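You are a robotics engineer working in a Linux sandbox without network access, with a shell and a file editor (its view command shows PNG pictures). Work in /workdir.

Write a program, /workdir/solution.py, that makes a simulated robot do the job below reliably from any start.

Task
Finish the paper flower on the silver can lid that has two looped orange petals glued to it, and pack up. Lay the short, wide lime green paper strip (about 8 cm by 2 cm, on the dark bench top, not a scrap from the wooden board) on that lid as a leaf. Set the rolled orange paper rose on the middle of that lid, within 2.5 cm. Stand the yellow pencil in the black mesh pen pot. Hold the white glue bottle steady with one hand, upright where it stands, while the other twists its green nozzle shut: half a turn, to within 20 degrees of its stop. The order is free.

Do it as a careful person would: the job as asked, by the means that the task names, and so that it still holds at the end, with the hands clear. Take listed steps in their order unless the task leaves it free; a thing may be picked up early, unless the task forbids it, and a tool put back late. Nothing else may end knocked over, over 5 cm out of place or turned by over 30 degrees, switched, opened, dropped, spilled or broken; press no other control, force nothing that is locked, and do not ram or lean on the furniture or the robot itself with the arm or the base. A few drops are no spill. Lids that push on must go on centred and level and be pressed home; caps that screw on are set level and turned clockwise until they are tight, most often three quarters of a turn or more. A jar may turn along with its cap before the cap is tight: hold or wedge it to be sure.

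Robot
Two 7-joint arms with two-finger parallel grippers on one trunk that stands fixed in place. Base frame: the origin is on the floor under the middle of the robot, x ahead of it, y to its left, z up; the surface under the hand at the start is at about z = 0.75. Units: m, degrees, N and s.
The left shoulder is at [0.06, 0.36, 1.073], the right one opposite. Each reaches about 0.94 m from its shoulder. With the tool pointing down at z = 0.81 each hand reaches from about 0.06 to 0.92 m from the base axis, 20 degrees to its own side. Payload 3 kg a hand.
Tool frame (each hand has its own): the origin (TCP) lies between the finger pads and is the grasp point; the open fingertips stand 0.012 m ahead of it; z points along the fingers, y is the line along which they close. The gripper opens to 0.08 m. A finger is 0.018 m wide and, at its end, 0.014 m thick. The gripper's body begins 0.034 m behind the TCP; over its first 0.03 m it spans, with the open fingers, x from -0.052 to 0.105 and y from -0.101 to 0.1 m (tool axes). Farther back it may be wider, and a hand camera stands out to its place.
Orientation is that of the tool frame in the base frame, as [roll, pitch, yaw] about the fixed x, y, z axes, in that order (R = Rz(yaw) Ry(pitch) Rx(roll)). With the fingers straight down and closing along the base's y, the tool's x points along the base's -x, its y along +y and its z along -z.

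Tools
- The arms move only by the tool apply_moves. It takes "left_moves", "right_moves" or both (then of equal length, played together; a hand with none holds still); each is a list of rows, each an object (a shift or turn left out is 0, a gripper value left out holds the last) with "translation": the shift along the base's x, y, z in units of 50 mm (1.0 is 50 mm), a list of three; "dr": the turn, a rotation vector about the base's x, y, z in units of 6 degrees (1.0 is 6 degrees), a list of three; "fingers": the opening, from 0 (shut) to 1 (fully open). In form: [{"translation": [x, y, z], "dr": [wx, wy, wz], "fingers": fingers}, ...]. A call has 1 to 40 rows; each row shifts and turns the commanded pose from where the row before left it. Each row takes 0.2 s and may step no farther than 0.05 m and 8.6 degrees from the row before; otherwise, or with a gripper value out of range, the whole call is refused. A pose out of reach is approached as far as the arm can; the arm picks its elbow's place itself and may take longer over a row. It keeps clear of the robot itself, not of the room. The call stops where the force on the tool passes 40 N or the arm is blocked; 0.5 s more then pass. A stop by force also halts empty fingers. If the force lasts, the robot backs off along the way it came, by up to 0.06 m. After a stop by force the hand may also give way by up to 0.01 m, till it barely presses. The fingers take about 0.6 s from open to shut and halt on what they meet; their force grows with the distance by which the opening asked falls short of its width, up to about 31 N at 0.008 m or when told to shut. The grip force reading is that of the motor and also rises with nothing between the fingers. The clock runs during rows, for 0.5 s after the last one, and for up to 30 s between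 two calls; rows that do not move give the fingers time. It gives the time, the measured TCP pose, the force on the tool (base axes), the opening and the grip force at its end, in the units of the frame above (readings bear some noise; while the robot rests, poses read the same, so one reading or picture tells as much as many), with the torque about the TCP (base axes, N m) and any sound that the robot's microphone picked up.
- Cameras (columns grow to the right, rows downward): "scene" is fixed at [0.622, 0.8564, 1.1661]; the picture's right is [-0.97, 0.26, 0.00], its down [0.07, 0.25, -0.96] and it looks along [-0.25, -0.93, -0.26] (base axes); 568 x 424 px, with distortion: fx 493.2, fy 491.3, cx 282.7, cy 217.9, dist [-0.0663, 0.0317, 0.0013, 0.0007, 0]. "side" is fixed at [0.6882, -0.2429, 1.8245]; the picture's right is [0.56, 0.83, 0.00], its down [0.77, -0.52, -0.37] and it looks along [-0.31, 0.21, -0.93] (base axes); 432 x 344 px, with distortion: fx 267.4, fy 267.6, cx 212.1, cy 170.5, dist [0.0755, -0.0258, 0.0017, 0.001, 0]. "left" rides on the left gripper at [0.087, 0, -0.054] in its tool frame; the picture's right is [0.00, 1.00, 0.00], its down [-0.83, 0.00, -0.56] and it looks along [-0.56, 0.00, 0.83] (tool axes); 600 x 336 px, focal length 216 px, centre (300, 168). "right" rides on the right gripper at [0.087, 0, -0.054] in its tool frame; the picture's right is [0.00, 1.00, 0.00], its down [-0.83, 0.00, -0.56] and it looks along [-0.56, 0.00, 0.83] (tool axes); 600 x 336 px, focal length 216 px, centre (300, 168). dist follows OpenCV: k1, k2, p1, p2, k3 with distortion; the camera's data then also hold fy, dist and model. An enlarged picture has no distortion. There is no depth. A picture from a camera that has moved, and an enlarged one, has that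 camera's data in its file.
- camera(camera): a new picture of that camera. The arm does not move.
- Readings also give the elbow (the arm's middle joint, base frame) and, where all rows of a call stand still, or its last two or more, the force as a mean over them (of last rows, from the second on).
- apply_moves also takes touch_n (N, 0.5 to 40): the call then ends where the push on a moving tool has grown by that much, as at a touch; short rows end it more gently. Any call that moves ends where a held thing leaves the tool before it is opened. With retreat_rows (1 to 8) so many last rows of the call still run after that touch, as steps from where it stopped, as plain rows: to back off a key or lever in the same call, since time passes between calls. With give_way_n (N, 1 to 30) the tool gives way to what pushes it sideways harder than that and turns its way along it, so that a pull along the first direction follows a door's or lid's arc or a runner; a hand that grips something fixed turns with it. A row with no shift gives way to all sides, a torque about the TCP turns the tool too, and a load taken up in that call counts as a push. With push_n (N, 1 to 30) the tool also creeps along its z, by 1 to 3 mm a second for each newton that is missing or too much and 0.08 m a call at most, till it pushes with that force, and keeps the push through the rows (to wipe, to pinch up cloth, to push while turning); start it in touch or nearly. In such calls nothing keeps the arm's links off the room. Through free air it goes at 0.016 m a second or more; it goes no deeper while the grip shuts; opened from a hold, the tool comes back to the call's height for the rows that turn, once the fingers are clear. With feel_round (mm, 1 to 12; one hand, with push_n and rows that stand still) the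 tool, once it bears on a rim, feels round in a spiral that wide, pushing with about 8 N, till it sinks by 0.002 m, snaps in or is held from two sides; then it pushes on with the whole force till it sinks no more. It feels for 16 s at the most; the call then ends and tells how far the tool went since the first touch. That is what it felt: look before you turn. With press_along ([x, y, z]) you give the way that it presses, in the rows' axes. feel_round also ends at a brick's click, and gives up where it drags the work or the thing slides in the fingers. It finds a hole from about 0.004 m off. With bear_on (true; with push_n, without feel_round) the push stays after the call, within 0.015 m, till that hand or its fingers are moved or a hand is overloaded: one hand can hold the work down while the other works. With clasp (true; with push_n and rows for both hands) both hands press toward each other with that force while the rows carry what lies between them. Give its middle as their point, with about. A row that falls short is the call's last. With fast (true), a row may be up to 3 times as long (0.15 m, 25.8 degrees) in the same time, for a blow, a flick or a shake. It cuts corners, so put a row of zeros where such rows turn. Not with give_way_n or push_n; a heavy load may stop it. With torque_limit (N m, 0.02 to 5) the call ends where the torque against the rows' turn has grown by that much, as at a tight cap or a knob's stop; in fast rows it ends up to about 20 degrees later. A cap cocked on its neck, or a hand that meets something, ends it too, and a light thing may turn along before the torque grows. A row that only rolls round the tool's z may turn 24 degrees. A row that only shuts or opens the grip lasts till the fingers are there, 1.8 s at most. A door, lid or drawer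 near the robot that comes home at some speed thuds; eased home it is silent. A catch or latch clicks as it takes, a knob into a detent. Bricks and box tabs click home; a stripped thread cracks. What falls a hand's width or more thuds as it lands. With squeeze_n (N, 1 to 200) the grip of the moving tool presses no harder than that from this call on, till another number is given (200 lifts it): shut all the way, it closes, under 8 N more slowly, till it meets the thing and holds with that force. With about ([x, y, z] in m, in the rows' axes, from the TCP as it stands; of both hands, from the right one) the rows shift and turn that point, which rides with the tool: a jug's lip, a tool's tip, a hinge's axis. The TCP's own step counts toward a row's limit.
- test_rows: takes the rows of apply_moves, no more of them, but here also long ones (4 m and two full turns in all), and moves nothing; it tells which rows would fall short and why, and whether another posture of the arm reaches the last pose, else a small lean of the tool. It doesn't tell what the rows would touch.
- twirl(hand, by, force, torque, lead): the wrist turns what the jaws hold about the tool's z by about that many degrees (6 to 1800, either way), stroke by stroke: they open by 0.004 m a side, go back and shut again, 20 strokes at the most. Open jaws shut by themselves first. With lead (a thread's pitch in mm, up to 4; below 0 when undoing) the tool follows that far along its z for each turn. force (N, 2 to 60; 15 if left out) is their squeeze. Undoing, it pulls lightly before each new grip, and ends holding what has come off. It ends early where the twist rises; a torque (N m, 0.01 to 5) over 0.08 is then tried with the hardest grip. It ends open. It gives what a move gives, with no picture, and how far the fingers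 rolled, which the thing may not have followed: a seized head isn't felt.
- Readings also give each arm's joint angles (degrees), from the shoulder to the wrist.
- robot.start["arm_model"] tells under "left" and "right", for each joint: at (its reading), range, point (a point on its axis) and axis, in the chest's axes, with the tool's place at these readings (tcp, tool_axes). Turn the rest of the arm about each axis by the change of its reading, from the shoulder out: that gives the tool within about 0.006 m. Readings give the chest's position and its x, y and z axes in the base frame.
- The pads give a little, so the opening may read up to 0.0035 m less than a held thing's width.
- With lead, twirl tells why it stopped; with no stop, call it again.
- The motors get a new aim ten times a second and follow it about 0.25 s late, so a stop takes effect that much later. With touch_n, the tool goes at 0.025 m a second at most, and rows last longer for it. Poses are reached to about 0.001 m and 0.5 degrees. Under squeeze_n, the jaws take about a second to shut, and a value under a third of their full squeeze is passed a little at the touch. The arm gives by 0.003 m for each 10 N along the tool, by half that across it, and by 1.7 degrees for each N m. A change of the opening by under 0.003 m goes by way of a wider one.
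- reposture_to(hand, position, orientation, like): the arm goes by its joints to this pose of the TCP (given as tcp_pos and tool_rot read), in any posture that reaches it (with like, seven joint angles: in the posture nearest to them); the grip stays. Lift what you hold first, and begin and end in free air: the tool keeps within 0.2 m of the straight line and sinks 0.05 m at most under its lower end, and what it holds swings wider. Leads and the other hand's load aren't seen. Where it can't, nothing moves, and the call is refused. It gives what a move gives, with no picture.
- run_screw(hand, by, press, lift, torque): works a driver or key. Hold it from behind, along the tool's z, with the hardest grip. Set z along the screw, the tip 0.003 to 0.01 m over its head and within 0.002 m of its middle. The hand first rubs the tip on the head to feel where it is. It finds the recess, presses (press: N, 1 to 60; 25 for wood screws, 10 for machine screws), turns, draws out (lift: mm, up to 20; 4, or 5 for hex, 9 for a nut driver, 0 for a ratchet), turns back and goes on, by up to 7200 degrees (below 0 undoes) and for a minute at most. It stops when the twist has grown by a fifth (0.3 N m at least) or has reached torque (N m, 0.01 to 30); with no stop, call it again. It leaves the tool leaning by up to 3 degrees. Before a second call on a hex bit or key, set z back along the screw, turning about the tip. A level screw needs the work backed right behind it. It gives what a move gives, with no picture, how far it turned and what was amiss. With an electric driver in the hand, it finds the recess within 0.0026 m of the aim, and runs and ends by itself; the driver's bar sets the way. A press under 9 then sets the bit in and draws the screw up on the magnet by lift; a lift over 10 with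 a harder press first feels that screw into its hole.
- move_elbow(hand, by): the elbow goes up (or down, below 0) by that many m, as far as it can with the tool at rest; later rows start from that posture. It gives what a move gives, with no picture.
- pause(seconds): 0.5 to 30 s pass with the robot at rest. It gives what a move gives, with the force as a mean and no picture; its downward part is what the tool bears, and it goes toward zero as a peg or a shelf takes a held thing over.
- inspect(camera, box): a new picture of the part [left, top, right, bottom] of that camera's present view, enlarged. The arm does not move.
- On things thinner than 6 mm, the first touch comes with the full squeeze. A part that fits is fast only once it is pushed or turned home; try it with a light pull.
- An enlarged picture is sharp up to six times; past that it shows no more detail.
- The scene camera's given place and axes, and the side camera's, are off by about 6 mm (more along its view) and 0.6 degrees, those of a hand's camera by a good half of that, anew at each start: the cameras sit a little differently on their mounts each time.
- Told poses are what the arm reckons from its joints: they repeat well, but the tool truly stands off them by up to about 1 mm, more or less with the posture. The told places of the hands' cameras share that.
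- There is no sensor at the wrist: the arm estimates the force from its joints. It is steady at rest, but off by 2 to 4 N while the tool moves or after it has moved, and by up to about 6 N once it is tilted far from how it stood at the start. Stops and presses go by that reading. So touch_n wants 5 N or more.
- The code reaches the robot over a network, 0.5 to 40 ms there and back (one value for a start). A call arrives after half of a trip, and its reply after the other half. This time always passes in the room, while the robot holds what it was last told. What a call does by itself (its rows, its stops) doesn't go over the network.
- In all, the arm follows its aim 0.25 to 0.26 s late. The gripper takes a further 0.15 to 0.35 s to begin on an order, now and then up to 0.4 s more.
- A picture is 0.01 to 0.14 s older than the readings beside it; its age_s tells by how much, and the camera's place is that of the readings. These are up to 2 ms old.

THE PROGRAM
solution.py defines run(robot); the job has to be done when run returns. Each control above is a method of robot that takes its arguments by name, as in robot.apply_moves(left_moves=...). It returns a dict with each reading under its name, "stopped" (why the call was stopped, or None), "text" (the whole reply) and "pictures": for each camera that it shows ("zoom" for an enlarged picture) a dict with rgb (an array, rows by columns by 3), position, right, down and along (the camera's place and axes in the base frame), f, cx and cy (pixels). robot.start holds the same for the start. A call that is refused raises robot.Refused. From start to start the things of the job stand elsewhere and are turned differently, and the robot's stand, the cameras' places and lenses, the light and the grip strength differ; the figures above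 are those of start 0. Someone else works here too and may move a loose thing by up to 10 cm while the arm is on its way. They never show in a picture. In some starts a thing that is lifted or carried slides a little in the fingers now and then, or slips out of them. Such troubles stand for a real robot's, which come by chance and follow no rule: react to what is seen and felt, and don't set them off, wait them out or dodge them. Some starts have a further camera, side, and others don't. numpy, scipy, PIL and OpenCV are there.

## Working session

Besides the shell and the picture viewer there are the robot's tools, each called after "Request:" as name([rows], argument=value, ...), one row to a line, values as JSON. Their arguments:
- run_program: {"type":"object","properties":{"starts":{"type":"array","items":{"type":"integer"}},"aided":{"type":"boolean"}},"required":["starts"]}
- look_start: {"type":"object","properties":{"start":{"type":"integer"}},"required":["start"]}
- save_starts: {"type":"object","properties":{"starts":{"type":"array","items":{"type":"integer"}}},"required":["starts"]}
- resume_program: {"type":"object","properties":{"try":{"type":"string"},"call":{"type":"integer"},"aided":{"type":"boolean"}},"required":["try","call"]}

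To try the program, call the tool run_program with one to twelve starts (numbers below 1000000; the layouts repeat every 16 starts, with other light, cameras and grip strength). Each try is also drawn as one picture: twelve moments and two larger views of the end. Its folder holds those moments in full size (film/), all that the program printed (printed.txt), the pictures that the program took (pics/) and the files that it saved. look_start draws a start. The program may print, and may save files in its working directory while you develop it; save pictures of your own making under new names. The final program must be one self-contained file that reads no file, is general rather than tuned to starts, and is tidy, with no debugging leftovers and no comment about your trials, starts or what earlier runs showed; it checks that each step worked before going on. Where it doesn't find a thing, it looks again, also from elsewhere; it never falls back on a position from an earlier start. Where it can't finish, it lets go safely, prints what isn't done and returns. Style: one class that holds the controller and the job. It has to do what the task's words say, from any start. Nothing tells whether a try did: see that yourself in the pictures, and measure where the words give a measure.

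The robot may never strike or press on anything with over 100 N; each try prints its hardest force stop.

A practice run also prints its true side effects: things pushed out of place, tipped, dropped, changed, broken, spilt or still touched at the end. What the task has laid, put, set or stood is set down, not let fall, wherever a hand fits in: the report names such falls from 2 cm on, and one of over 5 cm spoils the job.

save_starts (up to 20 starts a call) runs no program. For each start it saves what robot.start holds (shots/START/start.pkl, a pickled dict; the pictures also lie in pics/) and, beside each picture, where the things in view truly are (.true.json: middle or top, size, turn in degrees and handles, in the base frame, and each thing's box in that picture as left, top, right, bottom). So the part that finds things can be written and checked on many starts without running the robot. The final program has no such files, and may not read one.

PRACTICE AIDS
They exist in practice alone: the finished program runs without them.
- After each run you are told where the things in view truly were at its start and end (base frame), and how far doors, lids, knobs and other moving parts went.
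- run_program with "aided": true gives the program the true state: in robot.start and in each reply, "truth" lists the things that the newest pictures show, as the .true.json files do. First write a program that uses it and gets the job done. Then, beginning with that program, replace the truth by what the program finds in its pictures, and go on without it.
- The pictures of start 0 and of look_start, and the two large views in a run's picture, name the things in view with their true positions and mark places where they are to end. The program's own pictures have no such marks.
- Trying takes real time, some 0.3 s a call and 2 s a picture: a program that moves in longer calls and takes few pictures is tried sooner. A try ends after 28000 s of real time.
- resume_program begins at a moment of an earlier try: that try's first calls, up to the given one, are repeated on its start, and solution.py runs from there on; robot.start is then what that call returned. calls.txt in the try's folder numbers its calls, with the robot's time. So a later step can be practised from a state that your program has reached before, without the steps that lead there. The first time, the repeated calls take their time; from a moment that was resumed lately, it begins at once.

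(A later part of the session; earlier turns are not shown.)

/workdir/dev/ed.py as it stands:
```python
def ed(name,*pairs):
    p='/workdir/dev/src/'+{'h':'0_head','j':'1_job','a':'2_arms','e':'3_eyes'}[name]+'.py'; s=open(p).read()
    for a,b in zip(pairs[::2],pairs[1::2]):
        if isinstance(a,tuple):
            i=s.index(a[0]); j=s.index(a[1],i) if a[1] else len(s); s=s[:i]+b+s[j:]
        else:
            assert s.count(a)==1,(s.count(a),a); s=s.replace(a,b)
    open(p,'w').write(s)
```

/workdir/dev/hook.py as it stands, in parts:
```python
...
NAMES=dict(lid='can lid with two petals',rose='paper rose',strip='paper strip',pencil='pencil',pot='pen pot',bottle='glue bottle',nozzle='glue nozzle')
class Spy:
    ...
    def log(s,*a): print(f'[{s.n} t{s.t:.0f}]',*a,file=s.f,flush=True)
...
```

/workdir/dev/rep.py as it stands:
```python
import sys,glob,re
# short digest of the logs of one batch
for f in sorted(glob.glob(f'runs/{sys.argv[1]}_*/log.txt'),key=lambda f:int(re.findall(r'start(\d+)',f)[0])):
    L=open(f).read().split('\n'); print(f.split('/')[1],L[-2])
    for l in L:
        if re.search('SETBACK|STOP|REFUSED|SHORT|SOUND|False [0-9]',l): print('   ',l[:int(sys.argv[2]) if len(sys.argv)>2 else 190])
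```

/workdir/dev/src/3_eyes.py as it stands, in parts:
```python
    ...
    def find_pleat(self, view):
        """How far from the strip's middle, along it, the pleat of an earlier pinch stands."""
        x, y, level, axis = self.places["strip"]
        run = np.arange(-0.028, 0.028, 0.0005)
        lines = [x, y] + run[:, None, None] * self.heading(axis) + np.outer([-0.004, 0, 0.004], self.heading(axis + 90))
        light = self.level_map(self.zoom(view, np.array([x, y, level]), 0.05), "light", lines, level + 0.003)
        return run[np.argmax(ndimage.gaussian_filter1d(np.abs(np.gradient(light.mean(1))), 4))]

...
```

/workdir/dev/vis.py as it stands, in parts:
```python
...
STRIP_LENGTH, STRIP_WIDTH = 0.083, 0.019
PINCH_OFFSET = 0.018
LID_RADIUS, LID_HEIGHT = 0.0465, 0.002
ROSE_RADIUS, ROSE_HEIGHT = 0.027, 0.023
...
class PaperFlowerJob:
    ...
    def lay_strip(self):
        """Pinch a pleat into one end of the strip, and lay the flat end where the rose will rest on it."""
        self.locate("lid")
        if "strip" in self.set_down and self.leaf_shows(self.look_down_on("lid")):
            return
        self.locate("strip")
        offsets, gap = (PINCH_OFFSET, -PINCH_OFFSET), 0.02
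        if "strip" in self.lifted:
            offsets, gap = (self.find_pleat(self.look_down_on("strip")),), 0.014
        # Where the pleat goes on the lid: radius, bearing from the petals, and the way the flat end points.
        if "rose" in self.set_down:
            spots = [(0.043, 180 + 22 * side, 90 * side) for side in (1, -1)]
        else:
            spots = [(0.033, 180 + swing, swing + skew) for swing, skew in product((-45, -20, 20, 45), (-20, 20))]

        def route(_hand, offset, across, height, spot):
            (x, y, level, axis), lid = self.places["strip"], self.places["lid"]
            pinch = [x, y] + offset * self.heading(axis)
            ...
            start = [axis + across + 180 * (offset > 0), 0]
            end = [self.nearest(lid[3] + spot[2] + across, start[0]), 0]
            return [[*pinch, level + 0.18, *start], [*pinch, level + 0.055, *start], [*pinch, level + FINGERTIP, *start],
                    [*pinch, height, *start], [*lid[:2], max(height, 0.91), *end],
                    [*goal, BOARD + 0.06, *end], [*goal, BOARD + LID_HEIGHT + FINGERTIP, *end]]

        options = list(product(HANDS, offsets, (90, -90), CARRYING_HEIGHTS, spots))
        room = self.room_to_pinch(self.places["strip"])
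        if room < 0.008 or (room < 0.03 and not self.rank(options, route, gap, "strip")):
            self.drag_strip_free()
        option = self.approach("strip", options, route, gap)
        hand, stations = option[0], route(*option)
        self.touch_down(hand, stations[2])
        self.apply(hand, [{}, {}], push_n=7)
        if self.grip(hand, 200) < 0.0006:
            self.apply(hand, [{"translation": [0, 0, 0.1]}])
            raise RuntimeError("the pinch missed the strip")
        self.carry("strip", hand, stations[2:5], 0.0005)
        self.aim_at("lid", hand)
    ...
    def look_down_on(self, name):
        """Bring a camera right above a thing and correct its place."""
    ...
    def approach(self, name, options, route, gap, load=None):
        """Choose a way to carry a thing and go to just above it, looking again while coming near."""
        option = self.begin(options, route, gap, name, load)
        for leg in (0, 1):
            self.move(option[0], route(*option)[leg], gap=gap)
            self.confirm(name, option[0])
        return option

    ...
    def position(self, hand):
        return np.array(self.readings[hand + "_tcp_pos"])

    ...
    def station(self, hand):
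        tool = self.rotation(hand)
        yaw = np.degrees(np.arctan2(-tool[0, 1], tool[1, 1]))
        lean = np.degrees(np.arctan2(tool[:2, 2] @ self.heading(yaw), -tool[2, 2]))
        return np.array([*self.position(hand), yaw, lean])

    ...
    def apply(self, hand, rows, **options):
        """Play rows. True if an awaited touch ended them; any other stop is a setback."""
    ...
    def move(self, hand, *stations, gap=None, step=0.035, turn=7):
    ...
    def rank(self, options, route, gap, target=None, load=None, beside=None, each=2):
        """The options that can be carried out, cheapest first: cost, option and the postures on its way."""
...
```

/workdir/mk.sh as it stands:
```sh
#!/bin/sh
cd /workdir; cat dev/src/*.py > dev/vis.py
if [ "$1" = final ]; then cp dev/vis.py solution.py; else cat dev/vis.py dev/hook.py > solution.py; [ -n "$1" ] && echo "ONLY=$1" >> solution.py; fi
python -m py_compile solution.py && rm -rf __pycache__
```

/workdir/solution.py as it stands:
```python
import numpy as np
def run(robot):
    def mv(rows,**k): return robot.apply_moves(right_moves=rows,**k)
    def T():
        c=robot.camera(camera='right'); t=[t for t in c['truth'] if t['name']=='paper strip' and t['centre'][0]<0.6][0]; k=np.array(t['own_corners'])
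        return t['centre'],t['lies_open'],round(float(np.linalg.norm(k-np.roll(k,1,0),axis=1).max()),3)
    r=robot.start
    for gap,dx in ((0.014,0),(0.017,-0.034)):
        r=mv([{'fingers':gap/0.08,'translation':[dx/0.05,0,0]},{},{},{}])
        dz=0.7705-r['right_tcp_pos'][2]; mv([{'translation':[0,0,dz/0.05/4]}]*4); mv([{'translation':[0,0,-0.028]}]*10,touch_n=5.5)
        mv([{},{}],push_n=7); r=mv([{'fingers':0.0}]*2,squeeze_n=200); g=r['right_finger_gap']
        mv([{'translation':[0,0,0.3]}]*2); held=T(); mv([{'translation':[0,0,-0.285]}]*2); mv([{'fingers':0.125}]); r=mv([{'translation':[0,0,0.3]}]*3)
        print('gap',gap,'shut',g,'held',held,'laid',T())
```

```bash
cd /workdir && python - <<'E'
exec(open('dev/ed.py').read())
ed('j','''        offsets, gap = (PINCH_OFFSET, -PINCH_OFFSET), 0.02
        if "strip" in self.lifted:
            offsets, gap = (self.find_pleat(self.look_down_on("strip")),), 0.014
''','''        offsets = (PINCH_OFFSET, -PINCH_OFFSET)
        if "strip" in self.lifted:
            offsets = (self.find_pleat(self.look_down_on("strip")),)
''','''not self.rank(options, route, gap, "strip")''','''not self.rank(options, route, PINCH_GAP, "strip")''','''self.approach("strip", options, route, gap)''','''self.approach("strip", options, route, PINCH_GAP)''')
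ed('h','PINCH_OFFSET = 0.018\n','PINCH_OFFSET, PINCH_GAP = 0.018, 0.015\n')
E
cat > dev/drop.py <<'E'

class Dev(Dev):
    """Development only: let the strip or the pencil go in mid-carry, to practise the recovery."""
    todo=None
    def carry(s,name,hand,stations,least):
        if s.todo is None: s.rng=np.random.default_rng(int(s.robot.start['left_tcp_pos'][0]*1e4)); s.todo=['strip','strip','pencil','pencil']
        if name not in s.todo: return super().carry(name,hand,stations,least)
        s.todo.remove(name); s.lifted.add(name); s.set_down.discard(name); s.way_back=name,hand,stations[1],s.station(hand),least
        s.move(hand,stations[1],step=0.015); rows=s.rows(hand,stations[2:],0.025,7); k=int(s.rng.uniform(0.2,1)*len(rows))+1
        rows=rows[:k]; rows[-1]['fingers']=0.3; s.apply(hand,rows+[{}]*4); s.apply(hand,[{'fingers':0.0}]); t=s.robot.T[NAMES[name]]
        s.robot.log('DROP',name,s.position(hand),s.gap(hand)); raise RuntimeError('dev drop')
ONLY=('strip','pencil')
E
./mk.sh; cat dev/drop.py >> solution.py
```

```text
(no output)
```

Request:
run_program(starts=[82,86,87,92], aided=true)

```text
start 82: the program ran to its end; ended at 910 s after 691 calls; force stops 0; side effects: strip lime on the floor; pencil was dropped, not set down; picture: runs/028_start82/film.png
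truly, at the start (base frame, m): paper strip middle [0.43, -0.2, 0.75], its own corners [[0.389, -0.189, 0.75], [0.388, -0.208, 0.75], [0.471, -0.211, 0.75], [0.472, -0.192, 0.75]], 100% lying open; can lid with two petals middle [0.71, -0.119, 0.791], turned -90.0 degrees; paper rose middle [0.68, 0.054, 0.801], turned 28.0 degrees; pencil middle [0.27, -0.063, 0.753], turned -51.0 degrees; pen pot middle [0.288, 0.283, 0.799], turned -166.0 degrees; glue bottle middle [0.564, 0.01, 0.808], turned -102.0 degrees; glue nozzle middle [0.564, 0.01, 0.879], turned to 180.0 degrees (shut 0.0, open 180.0); glue gun switch middle [0.62, 0.445, 0.907], slid to 0.0 (shut 0.0, open 0.012); hot glue stick middle [0.581, 0.438, 0.884], slid to 0.0 (shut 0.0, open 0.044); glue bottle collar middle [0.564, 0.01, 0.861], turned -102.0 degrees; glue gun middle [0.671, 0.454, 0.838], turned 10.0 degrees; glue gun trigger middle [0.666, 0.453, 0.849], slid to -0.0 (shut 0.0, open 0.01); paper scrap middle [0.674, 0.2, 0.79], its own corners [[0.664, 0.207, 0.79], [0.669, 0.194, 0.79], [0.679, 0.186, 0.79], [0.683, 0.212, 0.79]], 100% lying open; paper sheet middle [0.62, -0.22, 0.751], its own corners [[0.59, -0.108, 0.75], [0.567, -0.329, 0.751], [0.654, -0.335, 0.751], [0.671, -0.108, 0.75]], 100% lying open; tassel stand middle [0.722, 0.167, 0.838], turned -90.0 degrees; paper scrap middle [0.692, 0.175, 0.79], its own corners [[0.684, 0.211, 0.79], [0.673, 0.141, 0.79], [0.698, 0.133, 0.79], [0.714, 0.217, 0.79]], 100% lying open
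truly, at the end (base frame, m): paper strip middle [0.374, 0.608, 0.01], its own corners [[0.379, 0.591, 0.018], [0.379, 0.598, 0.004], [0.358, 0.592, 0.005], [0.348, 0.598, 0.02]], 44% lying open; can lid with two petals middle [0.71, -0.119, 0.791], turned -90.0 degrees; paper rose middle [0.68, 0.054, 0.801], turned 28.0 degrees; pencil middle [0.277, 0.295, 0.825], turned -36.0 degrees; pen pot middle [0.288, 0.283, 0.799], turned -166.0 degrees; glue bottle middle [0.564, 0.01, 0.808], turned -102.0 degrees; glue nozzle middle [0.564, 0.01, 0.879], turned to 180.0 degrees (shut 0.0, open 180.0); water bowl middle [0.34, 0.61, 0.778], turned -90.0 degrees; hot glue stick middle [0.581, 0.438, 0.884], slid to 0.0 (shut 0.0, open 0.044); glue gun switch middle [0.62, 0.445, 0.907], slid to 0.0 (shut 0.0, open 0.012)
truly, parts that move: glue nozzle turns from 0 (shut) to 180 (open) degrees: 180 at the start, 180 to 180 on the way, 180 at the end; glue gun switch slides from 0 (shut) to 12 (open) mm: 0 at the start, 0 to 0 on the way, 0 at the end; hot glue stick slides from 0 (shut) to 44 (open) mm: 0 at the start, 0 to 0 on the way, 0 at the end; glue gun trigger slides from 0 (shut) to 10 (open) mm: -0 at the start, -0 to -0 on the way, -0 at the end
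Could not yet stand the pencil in the pot: dev drop
Could not yet stand the pencil in the pot: dev drop
Could not yet lay the strip on the lid: dev drop
Could not yet lay the strip on the lid: the strip is nowhere to be seen
Could not yet lay the strip on the lid: the strip is nowhere to be seen
Could not yet lay the strip on the lid: the strip is nowhere to be seen
Could not yet lay the strip on the lid: the strip is nowhere to be seen
Could not yet lay the strip on the lid: the strip is nowhere to be seen
Could not yet lay the strip on the lid: the strip is nowhere to be seen
Could not yet lay the strip on the lid: the strip is nowhere to be seen
Could not yet lay the strip on the lid: the strip is nowhere to be seen
Could not yet lay the strip on the lid: the strip is nowhere to be seen
Could not yet lay the strip on the lid: the strip is nowhere to be seen
Could not yet lay the strip on the lid: the strip is nowhere to be seen
Could not yet lay the strip on the lid: the strip is nowhere to be seen
Could not yet lay the strip on the lid: the strip is nowhere to be seen
Could not yet lay the strip on the lid: the strip is nowhere to be seen
Could not yet lay the strip on the lid: the strip is nowhere to be seen
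Not done: lay the strip on the lid

start 86: the program ran to its end; ended at 340 s after 259 calls; force stops 0; side effects: pencil was dropped, not set down; picture: runs/028_start86/film.png
truly, at the start (base frame, m): paper strip middle [0.43, -0.25, 0.75], its own corners [[0.389, -0.239, 0.75], [0.388, -0.259, 0.75], [0.471, -0.261, 0.75], [0.472, -0.242, 0.75]], 100% lying open; can lid with two petals middle [0.709, -0.169, 0.791], turned -90.0 degrees; paper rose middle [0.649, -0.075, 0.801], turned -8.0 degrees; pencil middle [0.274, -0.07, 0.753], turned 134.0 degrees; pen pot middle [0.314, 0.097, 0.799], turned 135.0 degrees; glue bottle middle [0.497, 0.008, 0.808], turned -107.0 degrees; glue nozzle middle [0.497, 0.008, 0.879], turned to 180.0 degrees (shut 0.0, open 180.0); glue gun switch middle [0.621, 0.395, 0.907], slid to 0.0 (shut 0.0, open 0.012); hot glue stick middle [0.581, 0.388, 0.884], slid to 0.0 (shut 0.0, open 0.044); glue gun trigger middle [0.666, 0.403, 0.849], slid to -0.0 (shut 0.0, open 0.01); glue gun middle [0.671, 0.404, 0.838], turned 10.0 degrees; glue bottle collar middle [0.497, 0.008, 0.861], turned -107.0 degrees; tassel stand middle [0.722, 0.117, 0.838], turned -90.0 degrees; paper scrap middle [0.674, 0.15, 0.79], its own corners [[0.664, 0.156, 0.79], [0.669, 0.144, 0.79], [0.679, 0.136, 0.79], [0.683, 0.162, 0.79]], 100% lying open; paper scrap middle [0.692, 0.125, 0.79], its own corners [[0.684, 0.161, 0.79], [0.673, 0.091, 0.79], [0.698, 0.083, 0.79], [0.714, 0.167, 0.79]], 100% lying open; paper petal middle [0.744, -0.144, 0.801], its own corners [[0.725, -0.144, 0.792], [0.734, -0.161, 0.793], [0.762, -0.144, 0.804], [0.753, -0.128, 0.804]], 100% lying open
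truly, at the end (base frame, m): paper strip middle [0.702, -0.176, 0.792], its own corners [[0.721, -0.141, 0.792], [0.702, -0.136, 0.792], [0.684, -0.208, 0.792], [0.703, -0.212, 0.792]], 99% lying open; can lid with two petals middle [0.713, -0.164, 0.791], turned -90.0 degrees; paper rose middle [0.649, -0.075, 0.801], turned -8.0 degrees; pencil middle [0.38, 0.001, 0.753], turned 18.0 degrees; pen pot middle [0.314, 0.097, 0.799], turned 135.0 degrees; glue bottle middle [0.497, 0.008, 0.808], turned -107.0 degrees; glue nozzle middle [0.497, 0.008, 0.879], turned to 180.0 degrees (shut 0.0, open 180.0); paper petal middle [0.748, -0.139, 0.802], its own corners [[0.729, -0.139, 0.792], [0.738, -0.155, 0.792], [0.766, -0.139, 0.806], [0.756, -0.123, 0.806]], 100% lying open; paper petal middle [0.757, -0.161, 0.802], its own corners [[0.738, -0.155, 0.792], [0.742, -0.173, 0.792], [0.773, -0.168, 0.805], [0.77, -0.149, 0.806]], 99% lying open; paper scrap middle [0.772, -0.073, 0.79], its own corners [[0.747, -0.039, 0.79], [0.788, -0.113, 0.79], [0.798, -0.106, 0.79], [0.756, -0.033, 0.79]], 100% lying open; paper scrap middle [0.78, -0.054, 0.79], its own corners [[0.765, -0.045, 0.79], [0.773, -0.059, 0.79], [0.792, -0.066, 0.79], [0.791, -0.047, 0.79]], 100% lying open; long bamboo stick middle [0.801, -0.109, 0.795], turned -74.0 degrees; paper scrap middle [0.797, -0.111, 0.79], its own corners [[0.782, -0.077, 0.79], [0.799, -0.15, 0.79], [0.816, -0.146, 0.79], [0.79, -0.072, 0.79]], 100% lying open; long thin paper offcut middle [0.783, -0.027, 0.79], its own corners [[0.747, 0.065, 0.79], [0.814, -0.121, 0.79], [0.818, -0.12, 0.79], [0.751, 0.066, 0.79]], 100% lying open; glue bottle collar middle [0.497, 0.008, 0.861], turned -107.0 degrees; long bamboo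 stick middle [0.8, -0.033, 0.793], turned -177.0 degrees
truly, parts that move: glue nozzle turns from 0 (shut) to 180 (open) degrees: 180 at the start, 180 to 180 on the way, 180 at the end; glue gun switch slides from 0 (shut) to 12 (open) mm: 0 at the start, 0 to 0 on the way, 0 at the end; hot glue stick slides from 0 (shut) to 44 (open) mm: 0 at the start, 0 to 0 on the way, 0 at the end; glue gun trigger slides from 0 (shut) to 10 (open) mm: -0 at the start, -0 to -0 on the way, -0 at the end
Could not yet stand the pencil in the pot: dev drop
Could not yet stand the pencil in the pot: dev drop
Could not yet stand the pencil in the pot: no hand has a clear way there
Could not yet stand the pencil in the pot: no hand has a clear way there
Could not yet stand the pencil in the pot: no hand has a clear way there
Could not yet stand the pencil in the pot: no hand has a clear way there
Could not yet stand the pencil in the pot: no hand has a clear way there
Could not yet stand the pencil in the pot: no hand has a clear way there
Could not yet lay the strip on the lid: dev drop
Could not yet lay the strip on the lid: dev drop
Not done: stand the pencil in the pot

start 87: the program ran to its end; ended at 327 s after 238 calls; force stops 0; side effects: pencil was dropped, not set down; picture: runs/028_start87/film.png
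truly, at the start (base frame, m): paper strip middle [0.48, -0.25, 0.75], its own corners [[0.439, -0.239, 0.75], [0.438, -0.259, 0.75], [0.521, -0.261, 0.75], [0.522, -0.242, 0.75]], 100% lying open; can lid with two petals middle [0.759, -0.169, 0.791], turned -90.0 degrees; paper rose middle [0.749, -0.027, 0.801], turned 71.0 degrees; pencil middle [0.308, -0.189, 0.753], turned -120.0 degrees; pen pot middle [0.354, 0.195, 0.799], turned -133.0 degrees; glue bottle middle [0.613, 0.009, 0.808], turned 162.0 degrees; glue nozzle middle [0.613, 0.009, 0.879], turned to 180.0 degrees (shut 0.0, open 180.0); hot glue stick middle [0.631, 0.388, 0.884], slid to 0.0 (shut 0.0, open 0.044); glue gun switch middle [0.671, 0.395, 0.907], slid to 0.0 (shut 0.0, open 0.012); paper sheet middle [0.67, -0.27, 0.751], its own corners [[0.64, -0.158, 0.75], [0.617, -0.379, 0.751], [0.704, -0.385, 0.751], [0.721, -0.159, 0.75]], 100% lying open; ruler middle [0.785, -0.254, 0.791], turned -121.0 degrees; paper strip middle [0.807, -0.28, 0.792], its own corners [[0.765, -0.271, 0.792], [0.765, -0.291, 0.792], [0.848, -0.288, 0.793], [0.848, -0.268, 0.792]], 100% lying open; glue bottle collar middle [0.613, 0.009, 0.861], turned 162.0 degrees; paper strip middle [0.832, -0.322, 0.794], its own corners [[0.844, -0.282, 0.791], [0.804, -0.353, 0.8], [0.821, -0.363, 0.8], [0.861, -0.291, 0.792]], 100% lying open; paper strip middle [0.83, -0.314, 0.792], its own corners [[0.852, -0.277, 0.79], [0.794, -0.337, 0.794], [0.808, -0.35, 0.794], [0.866, -0.291, 0.79]], 100% lying open; paper strip middle [0.834, -0.323, 0.795], its own corners [[0.843, -0.282, 0.792], [0.807, -0.356, 0.801], [0.825, -0.364, 0.801], [0.86, -0.29, 0.792]], 100% lying open
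truly, at the end (base frame, m): paper strip middle [0.741, -0.176, 0.793], its own corners [[0.768, -0.147, 0.792], [0.751, -0.137, 0.792], [0.717, -0.199, 0.793], [0.735, -0.208, 0.793]], 97% lying open; can lid with two petals middle [0.76, -0.169, 0.791], turned -90.0 degrees; paper rose middle [0.749, -0.027, 0.801], turned 71.0 degrees; pencil middle [0.342, 0.205, 0.824], turned -43.0 degrees; pen pot middle [0.354, 0.195, 0.799], turned -133.0 degrees; glue bottle middle [0.613, 0.009, 0.808], turned 162.0 degrees; glue nozzle middle [0.613, 0.009, 0.879], turned to 180.0 degrees (shut 0.0, open 180.0); paper petal middle [0.794, -0.144, 0.802], its own corners [[0.775, -0.144, 0.792], [0.785, -0.16, 0.792], [0.812, -0.144, 0.806], [0.803, -0.128, 0.806]], 100% lying open; paper petal middle [0.803, -0.166, 0.802], its own corners [[0.785, -0.16, 0.792], [0.789, -0.178, 0.792], [0.82, -0.173, 0.805], [0.817, -0.154, 0.805]], 96% lying open; glue bottle collar middle [0.613, 0.009, 0.861], turned 162.0 degrees; ruler middle [0.785, -0.254, 0.791], turned -121.0 degrees; paper sheet middle [0.683, -0.099, 0.75], its own corners [[0.666, -0.063, 0.75], [0.648, -0.139, 0.75], [0.702, -0.12, 0.75], [0.716, -0.074, 0.75]], 100% lying open; paper strip middle [0.807, -0.28, 0.792], its own corners [[0.765, -0.271, 0.792], [0.765, -0.291, 0.792], [0.848, -0.288, 0.793], [0.848, -0.268, 0.792]], 100% lying open; paper scrap middle [0.822, -0.073, 0.79], its own corners [[0.797, -0.039, 0.79], [0.838, -0.113, 0.79], [0.848, -0.106, 0.79], [0.806, -0.033, 0.79]], 100% lying open; long bamboo stick middle [0.851, -0.109, 0.795], turned -74.0 degrees; paper scrap middle [0.847, -0.111, 0.79], its own corners [[0.832, -0.077, 0.79], [0.849, -0.15, 0.79], [0.866, -0.146, 0.79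], [0.84, -0.072, 0.79]], 100% lying open
truly, parts that move: glue nozzle turns from 0 (shut) to 180 (open) degrees: 180 at the start, 180 to 180 on the way, 180 at the end; hot glue stick slides from 0 (shut) to 44 (open) mm: 0 at the start, 0 to 0 on the way, 0 at the end; glue gun switch slides from 0 (shut) to 12 (open) mm: 0 at the start, 0 to 0 on the way, 0 at the end; glue gun trigger slides from 0 (shut) to 10 (open) mm: -0 at the start, -0 to -0 on the way, -0 at the end
Could not yet stand the pencil in the pot: dev drop
Could not yet stand the pencil in the pot: dev drop
Could not yet lay the strip on the lid: dev drop
Could not yet lay the strip on the lid: dev drop
All done.

start 92: the program ran to its end; ended at 330 s after 238 calls; force stops 0; side effects: pencil was dropped, not set down; picture: runs/028_start92/film.png
truly, at the start (base frame, m): paper strip middle [0.43, -0.2, 0.75], its own corners [[0.389, -0.189, 0.75], [0.388, -0.209, 0.75], [0.471, -0.211, 0.75], [0.472, -0.192, 0.75]], 100% lying open; can lid with two petals middle [0.709, -0.119, 0.791], turned -90.0 degrees; paper rose middle [0.641, 0.051, 0.801], turned -130.0 degrees; pencil middle [0.407, -0.114, 0.753], turned -34.0 degrees; pen pot middle [0.464, 0.27, 0.799], turned -93.0 degrees; glue bottle middle [0.349, 0.087, 0.808], turned 118.0 degrees; glue nozzle middle [0.349, 0.087, 0.879], turned to 180.0 degrees (shut 0.0, open 180.0); glue gun switch middle [0.621, 0.445, 0.907], slid to 0.0 (shut 0.0, open 0.012); hot glue stick middle [0.581, 0.438, 0.884], slid to 0.0 (shut 0.0, open 0.044); glue gun middle [0.671, 0.454, 0.838], turned 10.0 degrees; glue gun trigger middle [0.666, 0.453, 0.849], slid to -0.0 (shut 0.0, open 0.01); tassel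 stand middle [0.722, 0.167, 0.838], turned -90.0 degrees; paper scrap middle [0.674, 0.2, 0.79], its own corners [[0.664, 0.206, 0.79], [0.669, 0.194, 0.79], [0.679, 0.186, 0.79], [0.683, 0.212, 0.79]], 100% lying open; paper petal middle [0.753, -0.116, 0.802], its own corners [[0.735, -0.11, 0.793], [0.738, -0.129, 0.792], [0.769, -0.123, 0.806], [0.766, -0.104, 0.806]], 99% lying open; paper petal middle [0.744, -0.094, 0.801], its own corners [[0.725, -0.094, 0.792], [0.734, -0.111, 0.793], [0.762, -0.094, 0.804], [0.753, -0.078, 0.804]], 100% lying open; ruler middle [0.735, -0.204, 0.791], turned -121.0 degrees
truly, at the end (base frame, m): paper strip middle [0.695, -0.13, 0.793], its own corners [[0.71, -0.094, 0.792], [0.691, -0.091, 0.792], [0.681, -0.163, 0.795], [0.7, -0.165, 0.795]], 97% lying open; can lid with two petals middle [0.71, -0.119, 0.791], turned -90.0 degrees; paper rose middle [0.641, 0.051, 0.801], turned -130.0 degrees; pencil middle [0.452, 0.264, 0.823], turned -153.0 degrees; pen pot middle [0.464, 0.27, 0.799], turned -93.0 degrees; glue bottle middle [0.349, 0.087, 0.808], turned 118.0 degrees; glue nozzle middle [0.349, 0.087, 0.879], turned to 180.0 degrees (shut 0.0, open 180.0); paper petal middle [0.744, -0.094, 0.802], its own corners [[0.725, -0.094, 0.792], [0.735, -0.111, 0.792], [0.762, -0.094, 0.806], [0.752, -0.078, 0.806]], 99% lying open; paper petal middle [0.753, -0.116, 0.802], its own corners [[0.735, -0.11, 0.792], [0.738, -0.129, 0.792], [0.77, -0.123, 0.805], [0.767, -0.104, 0.805]], 96% lying open; paper scrap middle [0.772, -0.023, 0.79], its own corners [[0.747, 0.011, 0.79], [0.788, -0.063, 0.79], [0.798, -0.056, 0.79], [0.756, 0.017, 0.79]], 100% lying open; paper sheet middle [0.633, -0.049, 0.75], its own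 corners [[0.616, -0.012, 0.75], [0.598, -0.089, 0.75], [0.652, -0.07, 0.75], [0.666, -0.024, 0.75]], 100% lying open; long bamboo stick middle [0.801, -0.059, 0.795], turned -74.0 degrees; ruler middle [0.735, -0.204, 0.791], turned -121.0 degrees; paper scrap middle [0.797, -0.061, 0.79], its own corners [[0.782, -0.027, 0.79], [0.8, -0.1, 0.79], [0.816, -0.096, 0.79], [0.79, -0.022, 0.79]], 100% lying open; paper scrap middle [0.78, -0.004, 0.79], its own corners [[0.765, 0.005, 0.79], [0.773, -0.009, 0.79], [0.792, -0.016, 0.79], [0.791, 0.003, 0.79]], 100% lying open; long thin paper offcut middle [0.783, 0.023, 0.79], its own corners [[0.747, 0.115, 0.79], [0.814, -0.071, 0.79], [0.818, -0.07, 0.79], [0.751, 0.116, 0.79]], 100% lying open
truly, parts that move: glue nozzle turns from 0 (shut) to 180 (open) degrees: 180 at the start, 180 to 180 on the way, 180 at the end; glue gun switch slides from 0 (shut) to 12 (open) mm: 0 at the start, 0 to 0 on the way, 0 at the end; hot glue stick slides from 0 (shut) to 44 (open) mm: 0 at the start, 0 to 0 on the way, 0 at the end; glue gun trigger slides from 0 (shut) to 10 (open) mm: -0 at the start, -0 to -0 on the way, -0 at the end
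Could not yet stand the pencil in the pot: dev drop
Could not yet stand the pencil in the pot: dev drop
Could not yet lay the strip on the lid: dev drop
Could not yet lay the strip on the lid: dev drop
All done.
```

```bash
cd /workdir && python dev/rep.py 028 200 && cat mk.sh && wc -l dev/src/*.py
```

```text
028_start82 [691 t910] end cpu 37
    [31 t49] SETBACK RuntimeError: dev drop ['attempt', 'stand_pencil', 'carry']
    [74 t108] SETBACK RuntimeError: dev drop ['attempt', 'stand_pencil', 'carry']
    [147 t212] SETBACK RuntimeError: dev drop ['attempt', 'lay_strip', 'carry']
    [168 t237] see strip False 0.00 None 
    [186 t258] see strip False 0.00 None 
    [186 t258] SETBACK RuntimeError: the strip is nowhere to be seen ['attempt', 'lay_strip', 'locate']
    [204 t280] see strip False 0.00 None 
    [222 t303] see strip False 0.00 None 
    [222 t303] SETBACK RuntimeError: the strip is nowhere to be seen ['attempt', 'lay_strip', 'locate']
    [240 t327] see strip False 0.00 None 
    [258 t350] see strip False 0.00 None 
    [258 t350] SETBACK RuntimeError: the strip is nowhere to be seen ['attempt', 'lay_strip', 'locate']
    [276 t372] see strip False 0.00 None 
    [294 t395] see strip False 0.00 None 
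    [294 t395] SETBACK RuntimeError: the strip is nowhere to be seen ['attempt', 'lay_strip', 'locate']
    [312 t418] see strip False 0.00 None 
    [330 t442] see strip False 0.00 None 
    [330 t442] SETBACK RuntimeError: the strip is nowhere to be seen ['attempt', 'lay_strip', 'locate']
    [348 t465] see strip False 0.00 None 
    [366 t490] see strip False 0.00 None 
    [366 t490] SETBACK RuntimeError: the strip is nowhere to be seen ['attempt', 'lay_strip', 'locate']
    [384 t512] see strip False 0.00 None 
    [402 t536] see strip False 0.00 None 
    [402 t536] SETBACK RuntimeError: the strip is nowhere to be seen ['attempt', 'lay_strip', 'locate']
    [420 t559] see strip False 0.00 None 
    [438 t583] see strip False 0.00 None 
    [438 t583] SETBACK RuntimeError: the strip is nowhere to be seen ['attempt', 'lay_strip', 'locate']
    [456 t605] see strip False 0.00 None 
    [474 t626] see strip False 0.00 None 
    [474 t626] SETBACK RuntimeError: the strip is nowhere to be seen ['attempt', 'lay_strip', 'locate']
    [492 t648] see strip False 0.00 None 
    [510 t671] see strip False 0.00 None 
    [510 t671] SETBACK RuntimeError: the strip is nowhere to be seen ['attempt', 'lay_strip', 'locate']
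    [528 t693] see strip False 0.00 None 
    [546 t717] see strip False 0.00 None 
    [546 t717] SETBACK RuntimeError: the strip is nowhere to be seen ['attempt', 'lay_strip', 'locate']
    [564 t739] see strip False 0.00 None 
    [582 t762] see strip False 0.00 None 
    [582 t762] SETBACK RuntimeError: the strip is nowhere to be seen ['attempt', 'lay_strip', 'locate']
    [600 t788] see strip False 0.00 None 
    [618 t811] see strip False 0.00 None 
    [618 t811] SETBACK RuntimeError: the strip is nowhere to be seen ['attempt', 'lay_strip', 'locate']
    [636 t834] see strip False 0.00 None 
    [654 t858] see strip False 0.00 None 
    [654 t858] SETBACK RuntimeError: the strip is nowhere to be seen ['attempt', 'lay_strip', 'locate']
    [672 t883] see strip False 0.00 None 
    [690 t908] see strip False 0.00 None 
    [690 t908] SETBACK RuntimeError: the strip is nowhere to be seen ['attempt', 'lay_strip', 'locate']
028_start86 [259 t340] end cpu 26
    [30 t48] SETBACK RuntimeError: dev drop ['attempt', 'stand_pencil', 'carry']
    [72 t105] SETBACK RuntimeError: dev drop ['attempt', 'stand_pencil', 'carry']
    [102 t140] SETBACK RuntimeError: no hand has a clear way there ['attempt', 'stand_pencil', 'approach', 'begin', 'begin']
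    [111 t151] SETBACK RuntimeError: no hand has a clear way there ['attempt', 'stand_pencil', 'approach', 'begin', 'begin']
    [121 t161] SETBACK RuntimeError: no hand has a clear way there ['attempt', 'stand_pencil', 'approach', 'begin', 'begin']
    [131 t172] SETBACK RuntimeError: no hand has a clear way there ['attempt', 'stand_pencil', 'approach', 'begin', 'begin']
    [141 t184] SETBACK RuntimeError: no hand has a clear way there ['attempt', 'stand_pencil', 'approach', 'begin', 'begin']
    [151 t197] SETBACK RuntimeError: no hand has a clear way there ['attempt', 'stand_pencil', 'approach', 'begin', 'begin']
    [166 t222] SETBACK RuntimeError: dev drop ['attempt', 'lay_strip', 'carry']
    [206 t273] SETBACK RuntimeError: dev drop ['attempt', 'lay_strip', 'carry']
028_start87 [238 t327] end cpu 21
    [31 t50] SETBACK RuntimeError: dev drop ['attempt', 'stand_pencil', 'carry']
    [73 t104] SETBACK RuntimeError: dev drop ['attempt', 'stand_pencil', 'carry']
    [145 t200] SETBACK RuntimeError: dev drop ['attempt', 'lay_strip', 'carry']
    [185 t254] SETBACK RuntimeError: dev drop ['attempt', 'lay_strip', 'carry']
028_start92 [238 t330] end cpu 20
    [31 t54] SETBACK RuntimeError: dev drop ['attempt', 'stand_pencil', 'carry']
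    [73 t110] SETBACK RuntimeError: dev drop ['attempt', 'stand_pencil', 'carry']
    [145 t210] SETBACK RuntimeError: dev drop ['attempt', 'lay_strip', 'carry']
    [185 t267] SETBACK RuntimeError: dev drop ['attempt', 'lay_strip', 'carry']
#!/bin/sh
cd /workdir; cat dev/src/*.py > dev/vis.py
if [ "$1" = final ]; then cp dev/vis.py solution.py; else cat dev/vis.py dev/hook.py > solution.py; [ -n "$1" ] && echo "ONLY=$1" >> solution.py; fi
python -m py_compile solution.py && rm -rf __pycache__
   79 dev/src/0_head.py
  390 dev/src/1_job.py
  317 dev/src/2_arms.py
  410 dev/src/3_eyes.py
    4 dev/src/4_tail.py
 1200 total
```

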